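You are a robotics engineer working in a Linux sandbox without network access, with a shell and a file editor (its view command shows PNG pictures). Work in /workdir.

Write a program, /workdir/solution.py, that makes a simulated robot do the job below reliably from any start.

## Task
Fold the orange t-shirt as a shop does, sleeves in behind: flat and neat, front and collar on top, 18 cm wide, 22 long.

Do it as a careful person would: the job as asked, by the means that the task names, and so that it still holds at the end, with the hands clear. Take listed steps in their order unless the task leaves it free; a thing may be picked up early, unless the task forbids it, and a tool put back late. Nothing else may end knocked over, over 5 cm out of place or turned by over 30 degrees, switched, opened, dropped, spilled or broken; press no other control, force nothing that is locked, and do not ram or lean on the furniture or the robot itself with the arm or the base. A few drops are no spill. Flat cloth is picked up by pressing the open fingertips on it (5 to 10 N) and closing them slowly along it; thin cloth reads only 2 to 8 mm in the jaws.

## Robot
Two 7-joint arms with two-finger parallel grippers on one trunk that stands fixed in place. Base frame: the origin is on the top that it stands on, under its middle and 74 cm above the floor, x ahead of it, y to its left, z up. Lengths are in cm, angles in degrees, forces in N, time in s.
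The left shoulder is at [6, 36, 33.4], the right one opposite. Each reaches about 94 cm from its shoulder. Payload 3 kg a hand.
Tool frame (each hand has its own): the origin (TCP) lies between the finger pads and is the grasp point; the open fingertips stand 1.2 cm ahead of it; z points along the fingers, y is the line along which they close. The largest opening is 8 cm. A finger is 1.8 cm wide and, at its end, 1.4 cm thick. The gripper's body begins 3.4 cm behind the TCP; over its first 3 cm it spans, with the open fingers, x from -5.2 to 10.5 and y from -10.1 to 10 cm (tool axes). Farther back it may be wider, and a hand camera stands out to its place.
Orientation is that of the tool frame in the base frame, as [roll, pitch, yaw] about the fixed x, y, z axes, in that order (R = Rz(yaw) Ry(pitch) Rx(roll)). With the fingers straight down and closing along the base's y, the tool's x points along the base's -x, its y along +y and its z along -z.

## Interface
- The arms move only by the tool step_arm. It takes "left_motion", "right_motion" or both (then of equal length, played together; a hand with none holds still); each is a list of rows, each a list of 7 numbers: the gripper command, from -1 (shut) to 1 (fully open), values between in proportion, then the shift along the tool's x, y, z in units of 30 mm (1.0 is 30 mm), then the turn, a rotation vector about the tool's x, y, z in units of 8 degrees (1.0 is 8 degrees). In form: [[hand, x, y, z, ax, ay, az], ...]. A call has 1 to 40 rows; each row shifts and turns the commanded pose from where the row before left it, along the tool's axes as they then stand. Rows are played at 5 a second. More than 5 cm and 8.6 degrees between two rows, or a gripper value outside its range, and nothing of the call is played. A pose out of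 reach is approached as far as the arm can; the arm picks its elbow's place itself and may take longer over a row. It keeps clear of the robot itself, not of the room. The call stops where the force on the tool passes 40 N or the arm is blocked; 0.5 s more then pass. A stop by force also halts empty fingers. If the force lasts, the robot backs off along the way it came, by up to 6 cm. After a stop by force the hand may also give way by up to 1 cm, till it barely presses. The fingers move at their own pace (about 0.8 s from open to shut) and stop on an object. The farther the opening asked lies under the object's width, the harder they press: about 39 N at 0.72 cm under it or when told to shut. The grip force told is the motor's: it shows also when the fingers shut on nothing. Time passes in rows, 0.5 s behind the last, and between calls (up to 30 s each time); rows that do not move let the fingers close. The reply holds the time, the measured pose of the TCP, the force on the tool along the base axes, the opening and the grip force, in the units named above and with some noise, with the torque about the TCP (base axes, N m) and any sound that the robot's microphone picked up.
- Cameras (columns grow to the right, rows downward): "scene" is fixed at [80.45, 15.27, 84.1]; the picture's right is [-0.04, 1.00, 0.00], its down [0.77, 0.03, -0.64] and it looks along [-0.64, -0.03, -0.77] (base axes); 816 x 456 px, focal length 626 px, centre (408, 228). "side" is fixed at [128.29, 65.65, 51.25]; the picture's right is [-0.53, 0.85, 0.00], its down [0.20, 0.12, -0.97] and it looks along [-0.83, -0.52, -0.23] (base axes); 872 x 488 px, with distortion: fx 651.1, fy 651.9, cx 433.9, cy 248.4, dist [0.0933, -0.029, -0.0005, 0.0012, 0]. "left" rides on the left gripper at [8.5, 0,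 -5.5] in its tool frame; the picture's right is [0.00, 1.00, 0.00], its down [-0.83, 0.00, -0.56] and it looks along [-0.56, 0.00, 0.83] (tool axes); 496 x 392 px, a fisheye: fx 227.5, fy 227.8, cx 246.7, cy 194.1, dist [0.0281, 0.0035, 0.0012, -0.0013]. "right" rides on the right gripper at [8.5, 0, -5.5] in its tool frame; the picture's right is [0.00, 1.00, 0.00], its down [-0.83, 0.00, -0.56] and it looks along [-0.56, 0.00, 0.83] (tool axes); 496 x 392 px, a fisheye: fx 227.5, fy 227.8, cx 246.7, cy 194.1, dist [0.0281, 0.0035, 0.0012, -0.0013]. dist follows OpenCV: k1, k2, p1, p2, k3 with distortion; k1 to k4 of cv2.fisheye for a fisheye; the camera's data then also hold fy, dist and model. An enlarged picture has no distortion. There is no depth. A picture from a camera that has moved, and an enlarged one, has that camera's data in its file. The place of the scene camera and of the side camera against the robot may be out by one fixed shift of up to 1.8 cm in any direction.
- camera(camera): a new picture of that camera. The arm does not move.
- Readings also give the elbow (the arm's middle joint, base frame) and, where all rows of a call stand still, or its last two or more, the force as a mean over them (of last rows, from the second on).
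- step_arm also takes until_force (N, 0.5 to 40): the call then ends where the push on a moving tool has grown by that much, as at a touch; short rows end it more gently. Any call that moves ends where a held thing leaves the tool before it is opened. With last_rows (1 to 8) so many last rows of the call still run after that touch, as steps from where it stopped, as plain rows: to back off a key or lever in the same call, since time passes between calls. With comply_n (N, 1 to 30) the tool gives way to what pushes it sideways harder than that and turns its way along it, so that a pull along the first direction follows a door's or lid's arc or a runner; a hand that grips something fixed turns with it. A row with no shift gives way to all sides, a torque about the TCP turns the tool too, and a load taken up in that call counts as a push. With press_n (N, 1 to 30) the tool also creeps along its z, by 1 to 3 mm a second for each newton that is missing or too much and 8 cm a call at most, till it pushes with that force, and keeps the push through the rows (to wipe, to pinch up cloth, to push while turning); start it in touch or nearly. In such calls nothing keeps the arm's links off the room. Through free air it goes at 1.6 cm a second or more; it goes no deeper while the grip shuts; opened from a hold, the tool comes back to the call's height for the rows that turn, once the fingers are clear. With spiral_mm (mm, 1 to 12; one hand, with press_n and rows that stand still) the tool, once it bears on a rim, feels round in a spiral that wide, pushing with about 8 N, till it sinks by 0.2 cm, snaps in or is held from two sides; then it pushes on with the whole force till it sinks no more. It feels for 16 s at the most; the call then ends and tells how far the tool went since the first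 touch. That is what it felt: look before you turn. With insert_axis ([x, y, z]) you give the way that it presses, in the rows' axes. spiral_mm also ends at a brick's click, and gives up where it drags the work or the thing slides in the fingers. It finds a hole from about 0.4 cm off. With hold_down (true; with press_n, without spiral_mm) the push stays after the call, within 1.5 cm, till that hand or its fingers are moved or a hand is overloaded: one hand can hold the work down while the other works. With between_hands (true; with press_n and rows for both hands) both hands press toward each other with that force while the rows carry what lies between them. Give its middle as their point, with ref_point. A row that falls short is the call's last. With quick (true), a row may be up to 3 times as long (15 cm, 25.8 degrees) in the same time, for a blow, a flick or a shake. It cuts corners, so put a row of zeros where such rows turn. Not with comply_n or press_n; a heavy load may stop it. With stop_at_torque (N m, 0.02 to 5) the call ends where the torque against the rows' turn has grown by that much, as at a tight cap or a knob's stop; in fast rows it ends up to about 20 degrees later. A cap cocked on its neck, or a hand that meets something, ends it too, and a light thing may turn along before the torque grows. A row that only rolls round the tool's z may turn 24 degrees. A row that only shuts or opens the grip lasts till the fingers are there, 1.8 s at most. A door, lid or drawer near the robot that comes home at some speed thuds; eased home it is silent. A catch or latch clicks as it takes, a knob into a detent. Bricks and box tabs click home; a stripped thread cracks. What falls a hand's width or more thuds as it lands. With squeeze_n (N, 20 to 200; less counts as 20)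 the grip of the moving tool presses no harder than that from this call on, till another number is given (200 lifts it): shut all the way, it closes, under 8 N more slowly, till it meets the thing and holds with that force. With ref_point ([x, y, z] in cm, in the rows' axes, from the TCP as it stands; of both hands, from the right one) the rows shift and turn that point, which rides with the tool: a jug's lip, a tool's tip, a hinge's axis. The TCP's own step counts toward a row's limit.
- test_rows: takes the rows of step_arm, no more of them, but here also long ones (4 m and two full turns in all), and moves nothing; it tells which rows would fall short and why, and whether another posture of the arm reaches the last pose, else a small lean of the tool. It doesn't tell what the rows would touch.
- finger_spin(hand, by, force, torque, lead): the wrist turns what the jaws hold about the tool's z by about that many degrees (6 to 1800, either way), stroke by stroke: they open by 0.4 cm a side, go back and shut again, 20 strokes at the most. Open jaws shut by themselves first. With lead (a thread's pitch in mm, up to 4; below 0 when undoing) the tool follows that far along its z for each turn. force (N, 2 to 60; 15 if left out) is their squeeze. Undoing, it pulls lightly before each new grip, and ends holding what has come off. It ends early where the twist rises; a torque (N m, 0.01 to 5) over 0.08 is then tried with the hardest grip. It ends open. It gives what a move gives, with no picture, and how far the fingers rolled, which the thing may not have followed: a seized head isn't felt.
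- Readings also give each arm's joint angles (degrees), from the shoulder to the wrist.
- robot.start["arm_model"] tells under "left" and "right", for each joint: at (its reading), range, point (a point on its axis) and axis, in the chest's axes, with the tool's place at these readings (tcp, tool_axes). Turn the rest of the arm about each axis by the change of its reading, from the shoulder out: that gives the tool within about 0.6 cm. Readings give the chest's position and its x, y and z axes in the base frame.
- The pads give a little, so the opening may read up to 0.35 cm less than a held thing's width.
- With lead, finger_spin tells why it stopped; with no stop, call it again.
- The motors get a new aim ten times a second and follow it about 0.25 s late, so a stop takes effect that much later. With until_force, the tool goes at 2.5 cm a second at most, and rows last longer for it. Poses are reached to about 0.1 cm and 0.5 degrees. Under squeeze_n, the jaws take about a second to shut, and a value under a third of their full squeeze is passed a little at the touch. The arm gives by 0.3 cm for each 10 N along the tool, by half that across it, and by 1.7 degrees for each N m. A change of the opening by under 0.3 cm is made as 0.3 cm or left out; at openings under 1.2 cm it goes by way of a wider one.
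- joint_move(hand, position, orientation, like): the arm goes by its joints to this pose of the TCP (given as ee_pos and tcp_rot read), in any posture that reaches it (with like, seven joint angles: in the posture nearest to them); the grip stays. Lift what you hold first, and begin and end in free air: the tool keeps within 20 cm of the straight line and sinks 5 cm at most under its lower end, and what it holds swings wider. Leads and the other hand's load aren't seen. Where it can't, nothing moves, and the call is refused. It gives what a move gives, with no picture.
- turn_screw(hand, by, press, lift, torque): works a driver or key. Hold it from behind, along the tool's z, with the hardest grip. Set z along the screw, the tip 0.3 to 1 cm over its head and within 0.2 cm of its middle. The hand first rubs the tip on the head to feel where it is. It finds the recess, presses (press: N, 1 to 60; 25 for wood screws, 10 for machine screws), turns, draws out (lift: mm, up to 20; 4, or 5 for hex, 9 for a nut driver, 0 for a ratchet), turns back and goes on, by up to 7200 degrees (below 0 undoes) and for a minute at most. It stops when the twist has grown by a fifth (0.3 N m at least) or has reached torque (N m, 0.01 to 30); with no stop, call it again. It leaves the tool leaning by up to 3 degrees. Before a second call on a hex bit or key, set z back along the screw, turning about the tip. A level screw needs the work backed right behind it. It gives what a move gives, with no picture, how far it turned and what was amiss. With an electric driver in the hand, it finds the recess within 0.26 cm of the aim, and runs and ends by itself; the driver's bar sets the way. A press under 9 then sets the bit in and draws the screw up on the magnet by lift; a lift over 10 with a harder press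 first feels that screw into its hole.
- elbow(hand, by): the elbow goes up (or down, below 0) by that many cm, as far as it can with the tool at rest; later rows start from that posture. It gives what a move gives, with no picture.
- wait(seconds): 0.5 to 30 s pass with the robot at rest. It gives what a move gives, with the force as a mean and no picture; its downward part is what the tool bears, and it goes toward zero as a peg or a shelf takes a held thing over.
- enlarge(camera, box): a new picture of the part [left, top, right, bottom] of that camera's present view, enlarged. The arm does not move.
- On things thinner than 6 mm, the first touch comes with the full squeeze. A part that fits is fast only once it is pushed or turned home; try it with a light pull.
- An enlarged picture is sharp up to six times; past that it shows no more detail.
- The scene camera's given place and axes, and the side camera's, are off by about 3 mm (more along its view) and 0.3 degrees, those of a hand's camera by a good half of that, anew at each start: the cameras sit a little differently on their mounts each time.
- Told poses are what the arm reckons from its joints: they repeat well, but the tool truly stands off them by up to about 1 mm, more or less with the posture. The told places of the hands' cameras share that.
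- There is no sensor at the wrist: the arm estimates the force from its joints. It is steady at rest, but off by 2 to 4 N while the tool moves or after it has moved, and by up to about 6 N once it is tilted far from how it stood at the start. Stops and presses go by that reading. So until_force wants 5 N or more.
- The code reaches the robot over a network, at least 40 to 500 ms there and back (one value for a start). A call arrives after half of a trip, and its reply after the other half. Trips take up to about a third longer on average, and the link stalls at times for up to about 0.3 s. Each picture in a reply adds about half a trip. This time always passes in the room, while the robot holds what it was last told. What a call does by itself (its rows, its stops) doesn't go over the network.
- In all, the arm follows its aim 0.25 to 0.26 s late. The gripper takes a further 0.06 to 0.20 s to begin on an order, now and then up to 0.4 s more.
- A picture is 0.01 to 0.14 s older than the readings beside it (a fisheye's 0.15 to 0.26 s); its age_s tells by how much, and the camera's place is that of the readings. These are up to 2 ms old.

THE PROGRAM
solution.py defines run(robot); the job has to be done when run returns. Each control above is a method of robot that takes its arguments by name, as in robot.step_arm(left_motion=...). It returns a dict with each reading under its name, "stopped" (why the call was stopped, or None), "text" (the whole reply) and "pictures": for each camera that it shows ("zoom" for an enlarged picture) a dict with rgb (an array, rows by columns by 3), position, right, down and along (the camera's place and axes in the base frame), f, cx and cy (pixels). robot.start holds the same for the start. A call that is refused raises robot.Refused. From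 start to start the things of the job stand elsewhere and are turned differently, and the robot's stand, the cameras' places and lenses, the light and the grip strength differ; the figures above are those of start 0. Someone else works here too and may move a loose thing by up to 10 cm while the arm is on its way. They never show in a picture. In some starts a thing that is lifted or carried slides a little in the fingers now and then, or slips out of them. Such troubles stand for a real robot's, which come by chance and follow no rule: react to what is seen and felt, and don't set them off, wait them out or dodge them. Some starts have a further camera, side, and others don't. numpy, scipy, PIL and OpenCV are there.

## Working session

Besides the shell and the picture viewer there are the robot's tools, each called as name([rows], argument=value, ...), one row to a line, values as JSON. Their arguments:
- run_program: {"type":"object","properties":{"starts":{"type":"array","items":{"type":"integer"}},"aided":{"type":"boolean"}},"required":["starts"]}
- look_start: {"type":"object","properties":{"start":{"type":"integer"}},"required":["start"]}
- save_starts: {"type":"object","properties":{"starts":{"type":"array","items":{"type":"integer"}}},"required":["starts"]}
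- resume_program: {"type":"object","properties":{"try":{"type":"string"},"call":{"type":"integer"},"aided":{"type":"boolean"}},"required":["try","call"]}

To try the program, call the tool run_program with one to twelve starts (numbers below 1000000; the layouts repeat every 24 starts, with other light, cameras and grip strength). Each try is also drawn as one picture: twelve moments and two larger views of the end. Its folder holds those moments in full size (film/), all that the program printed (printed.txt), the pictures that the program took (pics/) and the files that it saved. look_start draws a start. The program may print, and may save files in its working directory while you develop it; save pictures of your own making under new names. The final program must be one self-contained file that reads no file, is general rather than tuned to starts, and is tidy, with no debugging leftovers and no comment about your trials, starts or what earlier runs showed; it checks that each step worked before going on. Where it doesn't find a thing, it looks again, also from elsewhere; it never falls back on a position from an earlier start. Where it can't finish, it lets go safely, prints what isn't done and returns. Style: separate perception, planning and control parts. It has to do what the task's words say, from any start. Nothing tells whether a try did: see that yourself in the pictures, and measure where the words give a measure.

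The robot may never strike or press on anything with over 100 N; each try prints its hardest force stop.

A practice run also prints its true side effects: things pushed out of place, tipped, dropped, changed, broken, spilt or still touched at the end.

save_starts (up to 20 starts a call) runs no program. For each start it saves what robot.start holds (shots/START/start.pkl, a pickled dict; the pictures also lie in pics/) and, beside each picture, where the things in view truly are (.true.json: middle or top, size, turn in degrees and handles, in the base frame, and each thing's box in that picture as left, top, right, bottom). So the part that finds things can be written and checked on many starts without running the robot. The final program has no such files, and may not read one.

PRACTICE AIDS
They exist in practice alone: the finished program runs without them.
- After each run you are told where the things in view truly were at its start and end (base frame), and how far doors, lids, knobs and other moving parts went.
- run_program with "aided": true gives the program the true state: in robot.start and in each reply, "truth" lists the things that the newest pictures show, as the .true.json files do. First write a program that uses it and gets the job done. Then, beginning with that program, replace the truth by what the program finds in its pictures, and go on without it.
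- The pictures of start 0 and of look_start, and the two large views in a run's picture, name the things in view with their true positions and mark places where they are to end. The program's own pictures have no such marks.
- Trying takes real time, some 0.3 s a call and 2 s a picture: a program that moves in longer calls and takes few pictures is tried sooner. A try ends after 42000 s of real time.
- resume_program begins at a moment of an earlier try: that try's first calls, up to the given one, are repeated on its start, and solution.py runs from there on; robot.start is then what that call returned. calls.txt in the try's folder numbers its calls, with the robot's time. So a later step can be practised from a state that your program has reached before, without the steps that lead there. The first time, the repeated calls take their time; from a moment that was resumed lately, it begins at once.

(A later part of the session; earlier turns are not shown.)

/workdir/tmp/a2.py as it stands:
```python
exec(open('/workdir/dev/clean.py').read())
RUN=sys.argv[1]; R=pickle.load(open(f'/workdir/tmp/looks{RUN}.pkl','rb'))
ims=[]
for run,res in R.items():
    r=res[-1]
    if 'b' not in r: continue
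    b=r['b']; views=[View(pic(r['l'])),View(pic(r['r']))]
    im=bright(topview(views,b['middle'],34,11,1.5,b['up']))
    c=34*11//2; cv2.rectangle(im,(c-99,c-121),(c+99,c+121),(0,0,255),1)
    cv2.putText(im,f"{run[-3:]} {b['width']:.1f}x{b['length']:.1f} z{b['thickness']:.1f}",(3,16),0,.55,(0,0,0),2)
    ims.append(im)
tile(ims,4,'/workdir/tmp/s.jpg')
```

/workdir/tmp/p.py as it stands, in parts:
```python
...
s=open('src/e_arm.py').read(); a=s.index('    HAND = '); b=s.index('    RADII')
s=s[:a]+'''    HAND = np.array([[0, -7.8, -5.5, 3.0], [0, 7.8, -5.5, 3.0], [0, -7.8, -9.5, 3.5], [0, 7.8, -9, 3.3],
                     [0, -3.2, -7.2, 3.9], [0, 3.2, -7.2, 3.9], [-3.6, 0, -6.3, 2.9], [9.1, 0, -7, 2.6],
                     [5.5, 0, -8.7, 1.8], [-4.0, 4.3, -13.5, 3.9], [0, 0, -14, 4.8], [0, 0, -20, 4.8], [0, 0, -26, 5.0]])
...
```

View /workdir/tmp/s.jpg

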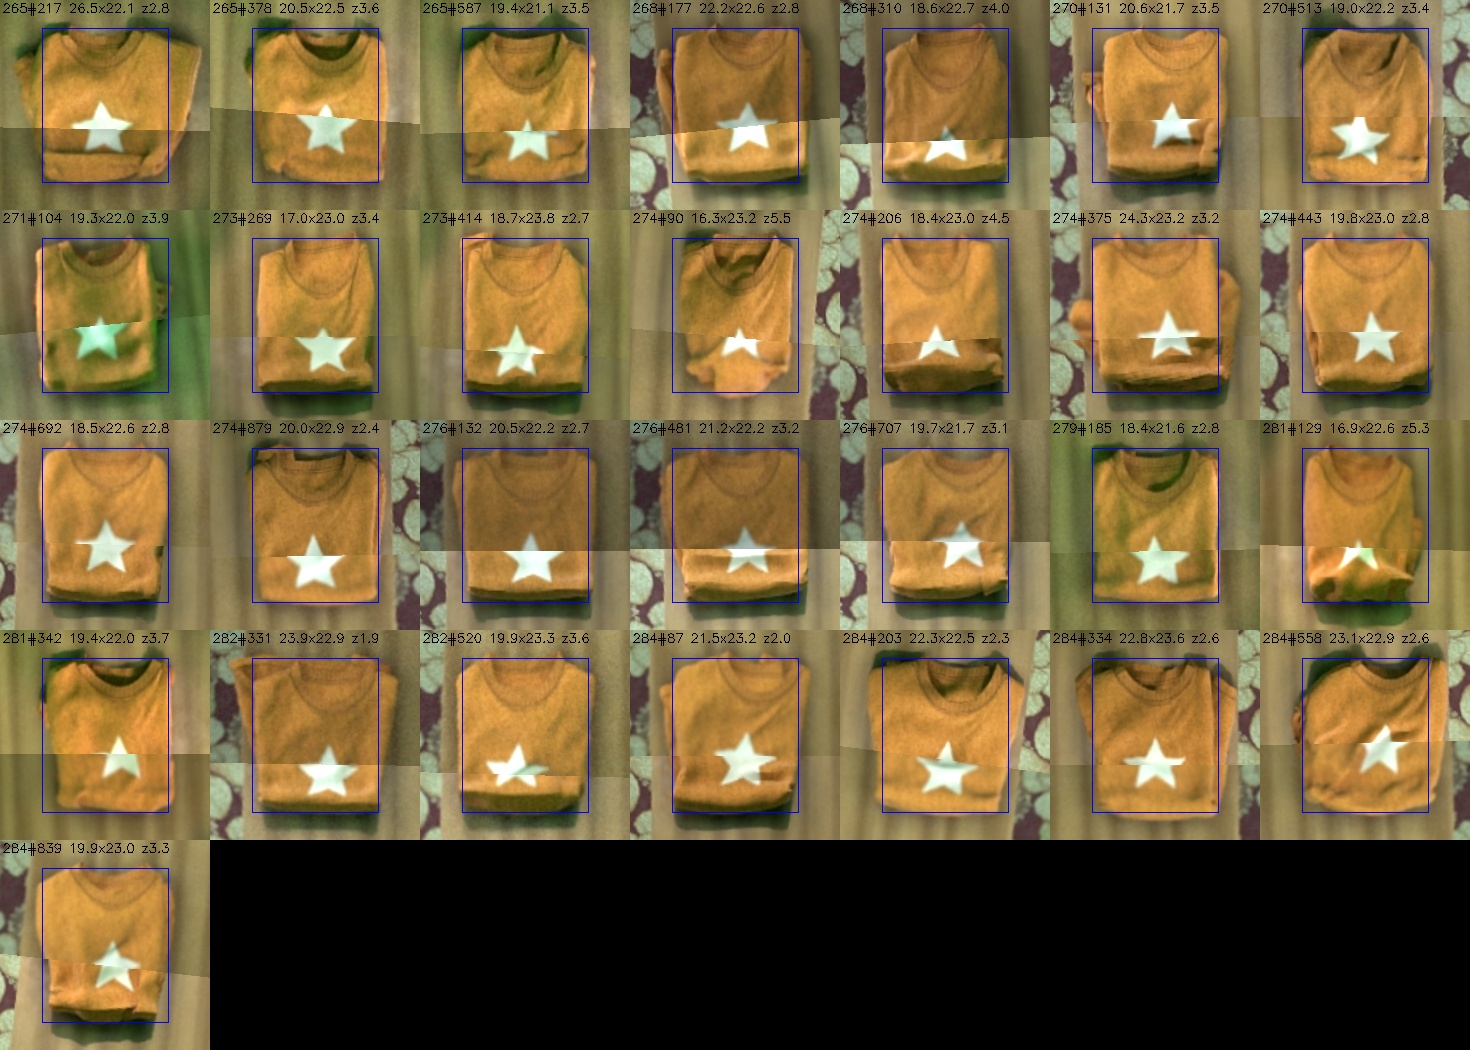

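```bash
cd /workdir; ls; ls src; wc -l src/*; ls runs | tail -15; cat runs/042_start287/printed.txt | tail -30; cat runs/042_start287/calls.txt | cut -c1-220
```

```text
__pycache__
bak
build.sh
dev
pics
runs
shots
solution.py
src
start0
tmp
a_base.py
b_view.py
c_scene.py
d_shirt.py
e_arm.py
f_motion.py
g_strokes.py
h_steps.py
i_control.py
j_job.py
   79 src/a_base.py
   50 src/b_view.py
  237 src/c_scene.py
  140 src/d_shirt.py
   54 src/e_arm.py
  161 src/f_motion.py
  124 src/g_strokes.py
  211 src/h_steps.py
  335 src/i_control.py
  203 src/j_job.py
 1594 total
039_start261
040_start261
041_start261
042_start265
042_start268
042_start270
042_start271
042_start273
042_start274
042_start276
042_start279
042_start281
042_start282
042_start284
042_start287
The shirt is not folded as asked: the shirt is not to be seen on the table.
1 3.5 s step_arm
2 3.8 s camera
3 4.0 s camera
4 4.4 s enlarge
5 4.7 s enlarge
6 5.0 s enlarge
7 5.3 s enlarge
8 12.9 s step_arm
9 13.1 s camera
10 13.4 s camera
11 15.5 s step_arm
12 21.6 s step_arm
13 25.2 s step_arm
14 31.5 s step_arm
15 33.0 s elbow
16 40.7 s step_arm
17 46.4 s step_arm
18 47.8 s step_arm
19 53.7 s step_arm
20 55.1 s joint_move
21 55.3 s camera
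22 55.8 s camera
23 56.1 s camera
24 56.4 s camera
25 58.8 s step_arm
26 58.9 s camera
27 59.2 s camera
28 61.8 s step_arm
29 64.0 s step_arm
30 64.2 s camera
31 64.5 s camera
```

```bash
cd /workdir; ls runs/042_start287 runs/042_start287/pics runs/042_start287/film; python3 tmp/a2.py 042; python3 -c "
from PIL import Image
im=Image.open('tmp/s.jpg');print(im.size)
im=Image.open('runs/042_start287/film.png');print(im.size); im.thumbnail((1600,1600)); im.convert('RGB').save('tmp/t.jpg',quality=88)"
```

```text
runs/042_start287:
calls.txt
film
film.png
pics
printed.txt
solution.py

runs/042_start287/film:
00_0s.png
01_5s.png
02_13s.png
03_22s.png
04_32s.png
05_41s.png
06_41s.png
07_46s.png
08_54s.png
09_59s.png
10_64s.png
11_65s.png

runs/042_start287/pics:
000_left.json
000_left.png
000_right.json
000_right.png
000_scene.json
000_scene.png
000_side.json
000_side.png
002_left.json
002_left.png
003_right.json
003_right.png
004_zoom.json
004_zoom.png
005_zoom.json
005_zoom.png
006_zoom.json
006_zoom.png
008_zoom.json
008_zoom.png
011_left.json
011_left.png
012_right.json
012_right.png
028_left.json
028_left.png
029_right.json
029_right.png
030_left.json
030_left.png
031_right.json
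031_right.png
034_left.json
034_left.png
035_right.json
035_right.png
039_left.json
039_left.png
040_right.json
040_right.png
(1496, 1122)
(1280, 1000)
```

```bash
cd /workdir; cat src/h_steps.py src/g_strokes.py
```

```text
# ----------------------------------------------------------------------------------------------------------------------
# Planning: the steps that spread and fold the shirt
# ----------------------------------------------------------------------------------------------------------------------

HANG = 43.0  # length of the hanging shirt
CLEAR_OF_MAST = 17.0
NARROW, WIDEST_ALONG_Y, WIDEST = 24.0, 33.0, 42.5  # distances between the two hands
HEAPED, BUNCHED, OPEN = 450, 650, 800  # areas that the shirt covers
HEAP_BITE, HEM_BITE, RIDGE_BITE, MIDDLE_BITE = 2.8, 2.8, 3.6, 5.5

# The long fold: the pinched crease's distance from the shirt's axis, and the width of the front between the creases.
RIDGE, PANEL = STRIP_WIDTH / 2 - 0.7, STRIP_WIDTH - 1.0
RIDGE_INSET, RIDGE_STRETCH = 1.3, 1.0

# The cross fold: the pinches' distance from the collar's end. The bend of the crease adds the rest of the length.
COLLAR_HALF = LENGTH - 0.7
MIDDLE_INSET, MIDDLE_STRETCH = 2.2, 0.3

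# Places to pat the packet, beside its axis and from its cross crease.
PATS, PAT_OPEN = [(u, v) for v in (2.6, 8.3, 14.0) for u in (-4.2, 4.2)], 4.0

# Angles by which a pinch may be turned, with their costs.
SQUARELY = {0: 0, 20: 8, -20: 8, 40: 32, -40: 32}
ROUGHLY = {0: 0, 35: 6, -35: 6, 70: 20, -70: 20}
ANY_WAY = dict.fromkeys((0, 45, 90, 135), 0)


@dataclass
class LastLay:
    """What is known from laying the shirt down: the way the hands went, where they let go, and which face is up.

    `by_hem` counts how many times in a row it has hung by its hem.
    """
    way: tuple = (0.0, 0.0)
    held: tuple = ()
    by_hem: int = 0
    face_up: bool = None

    @property
    def up(self):
        """The direction in which the collar is thought to lie."""
        return np.multiply(self.way, -1 if self.by_hem else 1)

    def hung_by(self, points):
        """Whether these are the places that it last hung by."""
        return len(self.held) > 0 and all(norm(points - place).min() < 8 for place in self.held)


@dataclass
class Corners:
    """Two places to hang the shirt by, the way from them into the cloth, and which face is thought to be up."""
    points: np.ndarray
    spots: list
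    inward: np.ndarray
    face_up: bool
    of_hem: bool

    def widest(self, pinches):
        """How far apart the hands may draw these pinches."""
        missing = max(HEM_WIDTH - norm(np.subtract(*self.points)), 0)
        return span(pinches) + missing + 0.5 if self.of_hem else WIDEST

    def faces_robot(self, pinches):
        """Whether the shirt's front faces the robot when it hangs from the left and the right pinch."""
        return (left_of(pinches[0].point - pinches[1].point) @ self.inward > 0) == self.face_up

    def twist(self, pinches, way):
        """The twist of the hands with which a lay along `way` leaves the shirt face up."""
        return 90 if self.faces_robot(pinches) == (way[1] > 0) else -90


def heap_spot(scene, tip, misses):
    """The ways to pinch a tip of which nothing more is known."""
    like = Pinch(unit(scene.centre - tip), HEAP_BITE, 0.8 if scene.area < 400 else 0.3)
    return spot_at(scene, tip, like, ANY_WAY, misses)


def corners_at(scene, ends, last, misses, of_hem=False):
    """The corners at two indices of the outline."""
    points = scene.outline[ends]
    inward = inward_of(scene, points)
    spots = [spot_at(scene, point, Pinch(inward, HEM_BITE, 0.2), ROUGHLY, misses) if of_hem
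             else heap_spot(scene, point, misses) for point in points]
    face_up = scene.face_up or scene.area < HEAPED if last.face_up is None else last.face_up
    return Corners(points, spots, inward, face_up, of_hem)


def corner_choices(scene, last, misses):
    """Pairs of corners, best first.

    Hanging by the cuffs squares the shirt up, and hanging by the hem then lays it flat, so the two take turns.
    Of a bunched shirt, the tip that hung lowest is a true corner, and makes a new pair with another.
    """
    tips = scene.tips()
    pairs = [([a, b], pair_features(scene, [a, b], last.up)) for a, b in itertools.combinations(tips, 2)
             if norm(scene.outline[a] - scene.outline[b]) > 14]
    if scene.area > HEAPED and last.by_hem <= (0 if scene.face_up else 1):
        hems = [(odds(LIKE_HEM, features), ends) for ends, features in pairs if features["span"] > 16.5]
        for chance, ends in sorted(hems, reverse=True)[:2]:
            if chance > -1:
                yield corners_at(scene, ends, last, misses, of_hem=True)
    if last.by_hem:
        heights = (np.outer([1, -1], left_of(last.up)) + 0.6 * last.up) @ scene.outline.T
        for clear in (0, CLEAR_OF_MAST):
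            yield corners_at(scene, np.where(norm(scene.outline) > clear, heights, -np.inf).argmax(1), last, misses)

    def promise(ends, features):
        chance = odds(LIKE_CUFFS, features)
        lowest = tips[np.argmin(scene.outline[tips] @ last.way)]
        if len(last.held) and not last.by_hem and scene.area < BUNCHED and lowest in ends:
            chance = max(chance, odds(LIKE_HEM, features) + 2.5) + 3
        return chance - 5 * last.hung_by(scene.outline[ends])

    for ends, _ in sorted(pairs, key=lambda pair: -promise(*pair))[:12]:
        yield corners_at(scene, ends, last, misses)


def lane(edge):
    """How far ahead of the robot the shirt is laid."""
    return np.clip(edge - 19.5, 24.5, 29.0)


def lays_along_y(corners, pinches, width, edge, squareness=1.0):
    """Lays along the front of the robot, best first, each with its twist."""
    ways = []
    for out, before, beyond in ((0, 24.5, 22.0), (2.5, 23.0, 22.0)):
        for way in (1, -1):
            start, end = np.array([[lane(edge) + out, -way * before], [lane(edge + 2.5), way * beyond]])
            twist = squareness * corners.twist(pinches, end - start)
            ways.append((lay(start, end, twist, width, HANG, 30.0 if corners.of_hem else 10.0), twist))
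    return ways


def lays_along_x(width, edge):
    """Lays away from the robot, for a hold that is too wide to be laid along its front."""
    return [lay(np.array([x, 0.0]), np.array([min(edge - 5.0, x + 33), 0.0]), 0, width, 36)
            for x in (12.5, 14.5, 17.5, 20.5)]


def hangs(corners, pinches, edge):
    """Routes that hang the shirt from its pinched corners and lay it down, at about the width it is likely to have."""
    if span(pinches) > WIDEST_ALONG_Y and not corners.of_hem:
        return [hoist(pinches, HOLD, 0) + lays_along_x(span(pinches), edge)[2]]
    ways = lays_along_y(corners, pinches, max(span(pinches), NARROW), edge)
    if corners.of_hem:
        return [hoist(pinches, route[0].tips.mean(0), twist) + route[1:] for route, twist in ways]
    return [hoist(pinches, HOLD, 0) + route for route, _ in ways]


def lays(corners, pinches, tips, width, edge):
    """Routes, best first, that lay the shirt down from where it hangs, once its width is known."""
    routes = [route for route, _ in lays_along_y(corners, pinches, width, edge) if width < WIDEST_ALONG_Y]
    if corners.of_hem:
        routes = sorted(routes, key=lambda route: norm(route[0].tips - tips).sum())[:3]
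    if width > NARROW:
        return routes + lays_along_x(width, edge)
    return routes + [route for part in (0.5, 0) for route, _ in lays_along_y(corners, pinches, width, edge, part)[:2]]


def trails(pinches, edge):
    """Routes on which one hand draws a heap out along the front of the robot."""
    stages = (-18, 40), (0, 21), (18, 3)
    return [[Via(np.array([tip])) for tip in (at(pinches[0].point, 6), *([lane(edge), way * y, z] for y, z in stages))]
            for way in (1, -1)]


def crease_spot(scene, start, way, like, inset):
    """Pinches across a crease that runs from `start` along `way`, where it first meets the cloth."""
    found = pinches_on(scene, start, like, SQUARELY, np.outer(np.arange(0, 16, CELL), way), inset)
    return [replace(pinch, cost=pinch.cost - norm(pinch.point - start) ** 2 / 2) for pinch in found]


def sides_under(scene, shirt, misses):
    """Spots and routes that hang the shirt by its outer crease and lay it down on its two sides."""
    like = Pinch(shirt.across, RIDGE_BITE + 0.5 * misses, 0.2)
    spots = [crease_spot(scene, shirt.place([RIDGE, v]), way, like, RIDGE_INSET)
             for v, way in ((-2, shirt.up), (FULL_LENGTH + 2, -shirt.up))]
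    end = np.array([min(scene.edge - 4.5, 42), 0])
    sleeve_down, hem_down = (0, RIDGE + 23.2, 0), (7.3 - PANEL, RIDGE + 15.2, 0)
    stages = ((-3, 24, 0), (0, 36, 0), sleeve_down, hem_down, (-PANEL - 3.7, PANEL, 0), (0.5 - PANEL, PANEL, 0),
              (7.3 - PANEL, 7.0, 0), (-5.6, 3, 5), (0, 2.2, 15))
    return spots, lambda pinches: [sweep(pinches, end, toward(0), stages, RIDGE_STRETCH)]


def hem_under(scene, strip, misses):
    """Spots and routes that hang the strip by its middle and lay its collar half down on its hem half.

    The hem must swing clear of the table, and then be drawn out taut, or its end stays turned under.
    """
    up = strip.up
    middle = strip.middle + (strip.length / 2 - COLLAR_HALF) * up
    likes = [(way, Pinch(up, MIDDLE_BITE + 0.5 * misses, 0.5, -25 * way)) for way in (left_of(up), -left_of(up))]
    spots = [[replace(pinch, cost=pinch.cost + 15 * less) for less in (0, 0.5, 1.0)
              for pinch in crease_spot(scene, middle - 15 * way, way, like, MIDDLE_INSET - less)]
             for way, like in likes]
    stages = (-8, 12, 0), (-18, 22.3, 0), (-9, 17, 0), (-1, 8.5, 5), (3, 4.5, 10), (5.5, 3.2, 20)

    def routes(pinches):
        return [sweep(pinches, (pinches[0].point + pinches[1].point) / 2, -up, stages, MIDDLE_STRETCH)]

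    return spots, routes


def pat_at(packet, aside, from_crease):
    """Spot and route that press the open fingertips on a place of the packet."""
    point = packet.middle + aside * left_of(packet.up) + (from_crease - packet.length / 2) * packet.up
    spot = [Pinch(closing, PAT_OPEN, 1.0, point=point, opening=PAT_OPEN, cost=cost)
            for closing, cost in ((left_of(packet.up), 0), (packet.up, SECOND_CHOICE))]
    return [spot], lambda pinches: [[Via(np.array([at(point, 8)]))]]


# ----------------------------------------------------------------------------------------------------------------------
# Planning: pinches, and routes for the cloth
# ----------------------------------------------------------------------------------------------------------------------

HOLD = np.array([33.0, 0.0, 46.0])  # where the hands draw the hanging shirt taut
INSET = 0.9  # from the cloth's edge to a finger that stands on it
AROUND = np.mgrid[-6:6.1:CELL, -6:6.1:CELL].reshape(2, -1).T
WIDE_OPEN = 8.0
SECOND_CHOICE = 50.0  # cost of a pinch that is taken only where a better kind is out of reach


@dataclass
class Pinch:
    """Where to pinch up the cloth, along which line the fingers close, and how much cloth they take between them."""
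    closing: np.ndarray
    bite: float
    thickness: float = 0.0
    lean: tuple = (0.0, 0.0)
    point: np.ndarray = None
    opening: float = 0.0
    cost: float = 0.0

    def gathers(self, direction):
        """How much cloth the closing fingers draw in from that direction."""
        return self.bite / 2 * abs(self.closing @ direction)


@dataclass
class Via:
    """Where the pinches are carried, one row each, how the hands lean there, and how far they may twist the cloth."""
    tips: np.ndarray
    lean: tuple = (0.0, 0.0)
    twist: float = 25.0


def pinches_on(scene, tip, like, turns, offsets=AROUND, inset=INSET):
    """Pinches as near to `tip` as both fingers stand on cloth: `like`, turned by each angle at its cost."""
    near = tip + offsets
    for angle, cost in turns.items():
        closing = toward(bearing(like.closing) + angle)
        fingers = near[:, None] + np.outer([-0.5, 0, 0.5], closing) * like.bite
        points = near[(np.minimum(lookup(scene.depth, fingers), scene.edge - fingers[..., 0]) >= inset).all(1)]
        if len(points):
            point = points[np.argmin(norm(points - tip))]
            yield replace(like, point=point, closing=closing, opening=like.bite, cost=cost + norm(point - tip) ** 2 / 2)


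def pinches_astride(scene, tip, like):
    """Pinches in which the fingers stand on the table on either side of a corner, and so take all its layers."""
    ring = toward(np.arange(0, 360, 6))
    bisector = bearing(np.clip(lookup(scene.depth, tip + 2.8 * ring) + 0.5, 0, 1) @ ring)
    ahead, aside = np.mgrid[-1.5:5:0.1, -4.5:4.51:0.1]
    for angle in (0, 17, -17, 32, -32):
        inward = toward(bisector + angle)
        cloth = lookup(scene.depth, tip + ahead[..., None] * inward + aside[..., None] * left_of(inward)) > 0
        depths, widths = ahead[:, 0] - ahead[cloth].min(), 0.1 * cloth.sum(1)
        row = np.argmax((depths > 1.0) & (widths > like.bite) | (depths > 0.7 * like.bite))
        taken = aside[cloth & (ahead < ahead[row, 0] + 0.7)]
        if len(taken) and np.ptp(taken) + 0.6 < WIDE_OPEN and widths[row] > 1:
            point = tip + ahead[row, 0] * inward + (taken.min() + taken.max()) / 2 * left_of(inward)
            opening = min(np.ptp(taken) + 1.4, WIDE_OPEN)
            cost = angle ** 2 / 70 + 3 * max(opening - like.bite - 2.2, 0) ** 2
            if point[0] + abs(inward[1]) * opening / 2 < scene.edge - 0.5:
                yield Pinch(left_of(inward), widths[row], 0.0, like.lean, point, opening, cost)


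def spot_at(scene, tip, like, turns, misses):
    """The ways to pinch the cloth at a tip. After a miss the fingers take more cloth, and in the other way."""
    like = replace(like, bite=like.bite + 0.5 * min(misses, 3))
    kinds = [pinches_astride(scene, tip, like), pinches_on(scene, tip, like, turns)]
    first, second = kinds[::-1] if misses % 2 else kinds
    return [*first, *(replace(pinch, cost=pinch.cost + SECOND_CHOICE) for pinch in second)]


def pair(middle, twist, width):
    """Left and right hand's tips for a pair that is turned by `twist` from lying along y."""
    half = at(toward(90 + twist), 0) * width / 2
    return np.array([middle + half, middle - half])


def span(pinches):
    """Length of the cloth that is left between two pinches once they are shut."""
    line = pinches[0].point - pinches[1].point
    return norm(line) - 0.5 * sum(p.gathers(unit(line)) for p in pinches)


def hoist(pinches, middle, twist):
    """Lift the cloth by the left and the right pinch till it hangs at `middle` with that twist."""
    left, right = (p.point for p in pinches)
    start, first_twist = (left + right) / 2, wrap(bearing(left - right) - 90)
    halfway = np.maximum((start + middle[:2]) / 2, [30, -99])
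    stages = (at(start, 6), first_twist), (at(halfway, 28), (first_twist + twist) / 2), (middle, twist)
    return [Via(pair(*stage, span(pinches))) for stage in stages]


def lay(start, end, twist, width, hang, last_lean=10.0):
    """Lower the hanging cloth while drawing it from start to end, so that it comes to lie behind the hands."""
    way, room = unit(end - start), norm(end - start)
    stages = ((0, hang + 3, 0), (0.04, hang, 0), (0.21, 0.84 * hang, 0), (0.56, 0.5 * hang, 5),
              (0.9, 4.5, last_lean / 2), (1, 1.4, last_lean))
    vias = []
    for part, z, lean in stages:
        # A steep descent at the end would let the cloth buckle out beyond it, over the table's edge.
        farthest = np.clip(room - 0.45 * (z - 4.5), 0, room)
        ahead = min(part * max(room, 1.05 * hang), farthest)
        vias.append(Via(pair(at(start + ahead * way, z), twist, width), lean * way))
    return vias


def sweep(pinches, end, way, stages, stretch):
    """Lift the cloth and take it through stages, each a distance along `way` from `end`, a height and a lean."""
    points, leans = np.array([p.point for p in pinches]), np.array([p.lean for p in pinches])
    line = points[0] - points[1]
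    twist = bearing(way) + 180 * (left_of(way) @ line < 0)
    vias = [Via(pair(at(end + ahead * way, z), twist, norm(line) + stretch), leans + lean * way, 15.0)
            for ahead, z, lean in stages]
    return [Via(np.column_stack([points, [4.0, 4.0]]), leans, 15.0), *vias]


def last_way(route):
    """The direction in which the hands go at the end of a route."""
    return unit((route[-1].tips - route[-4].tips).mean(0)[:2])
```

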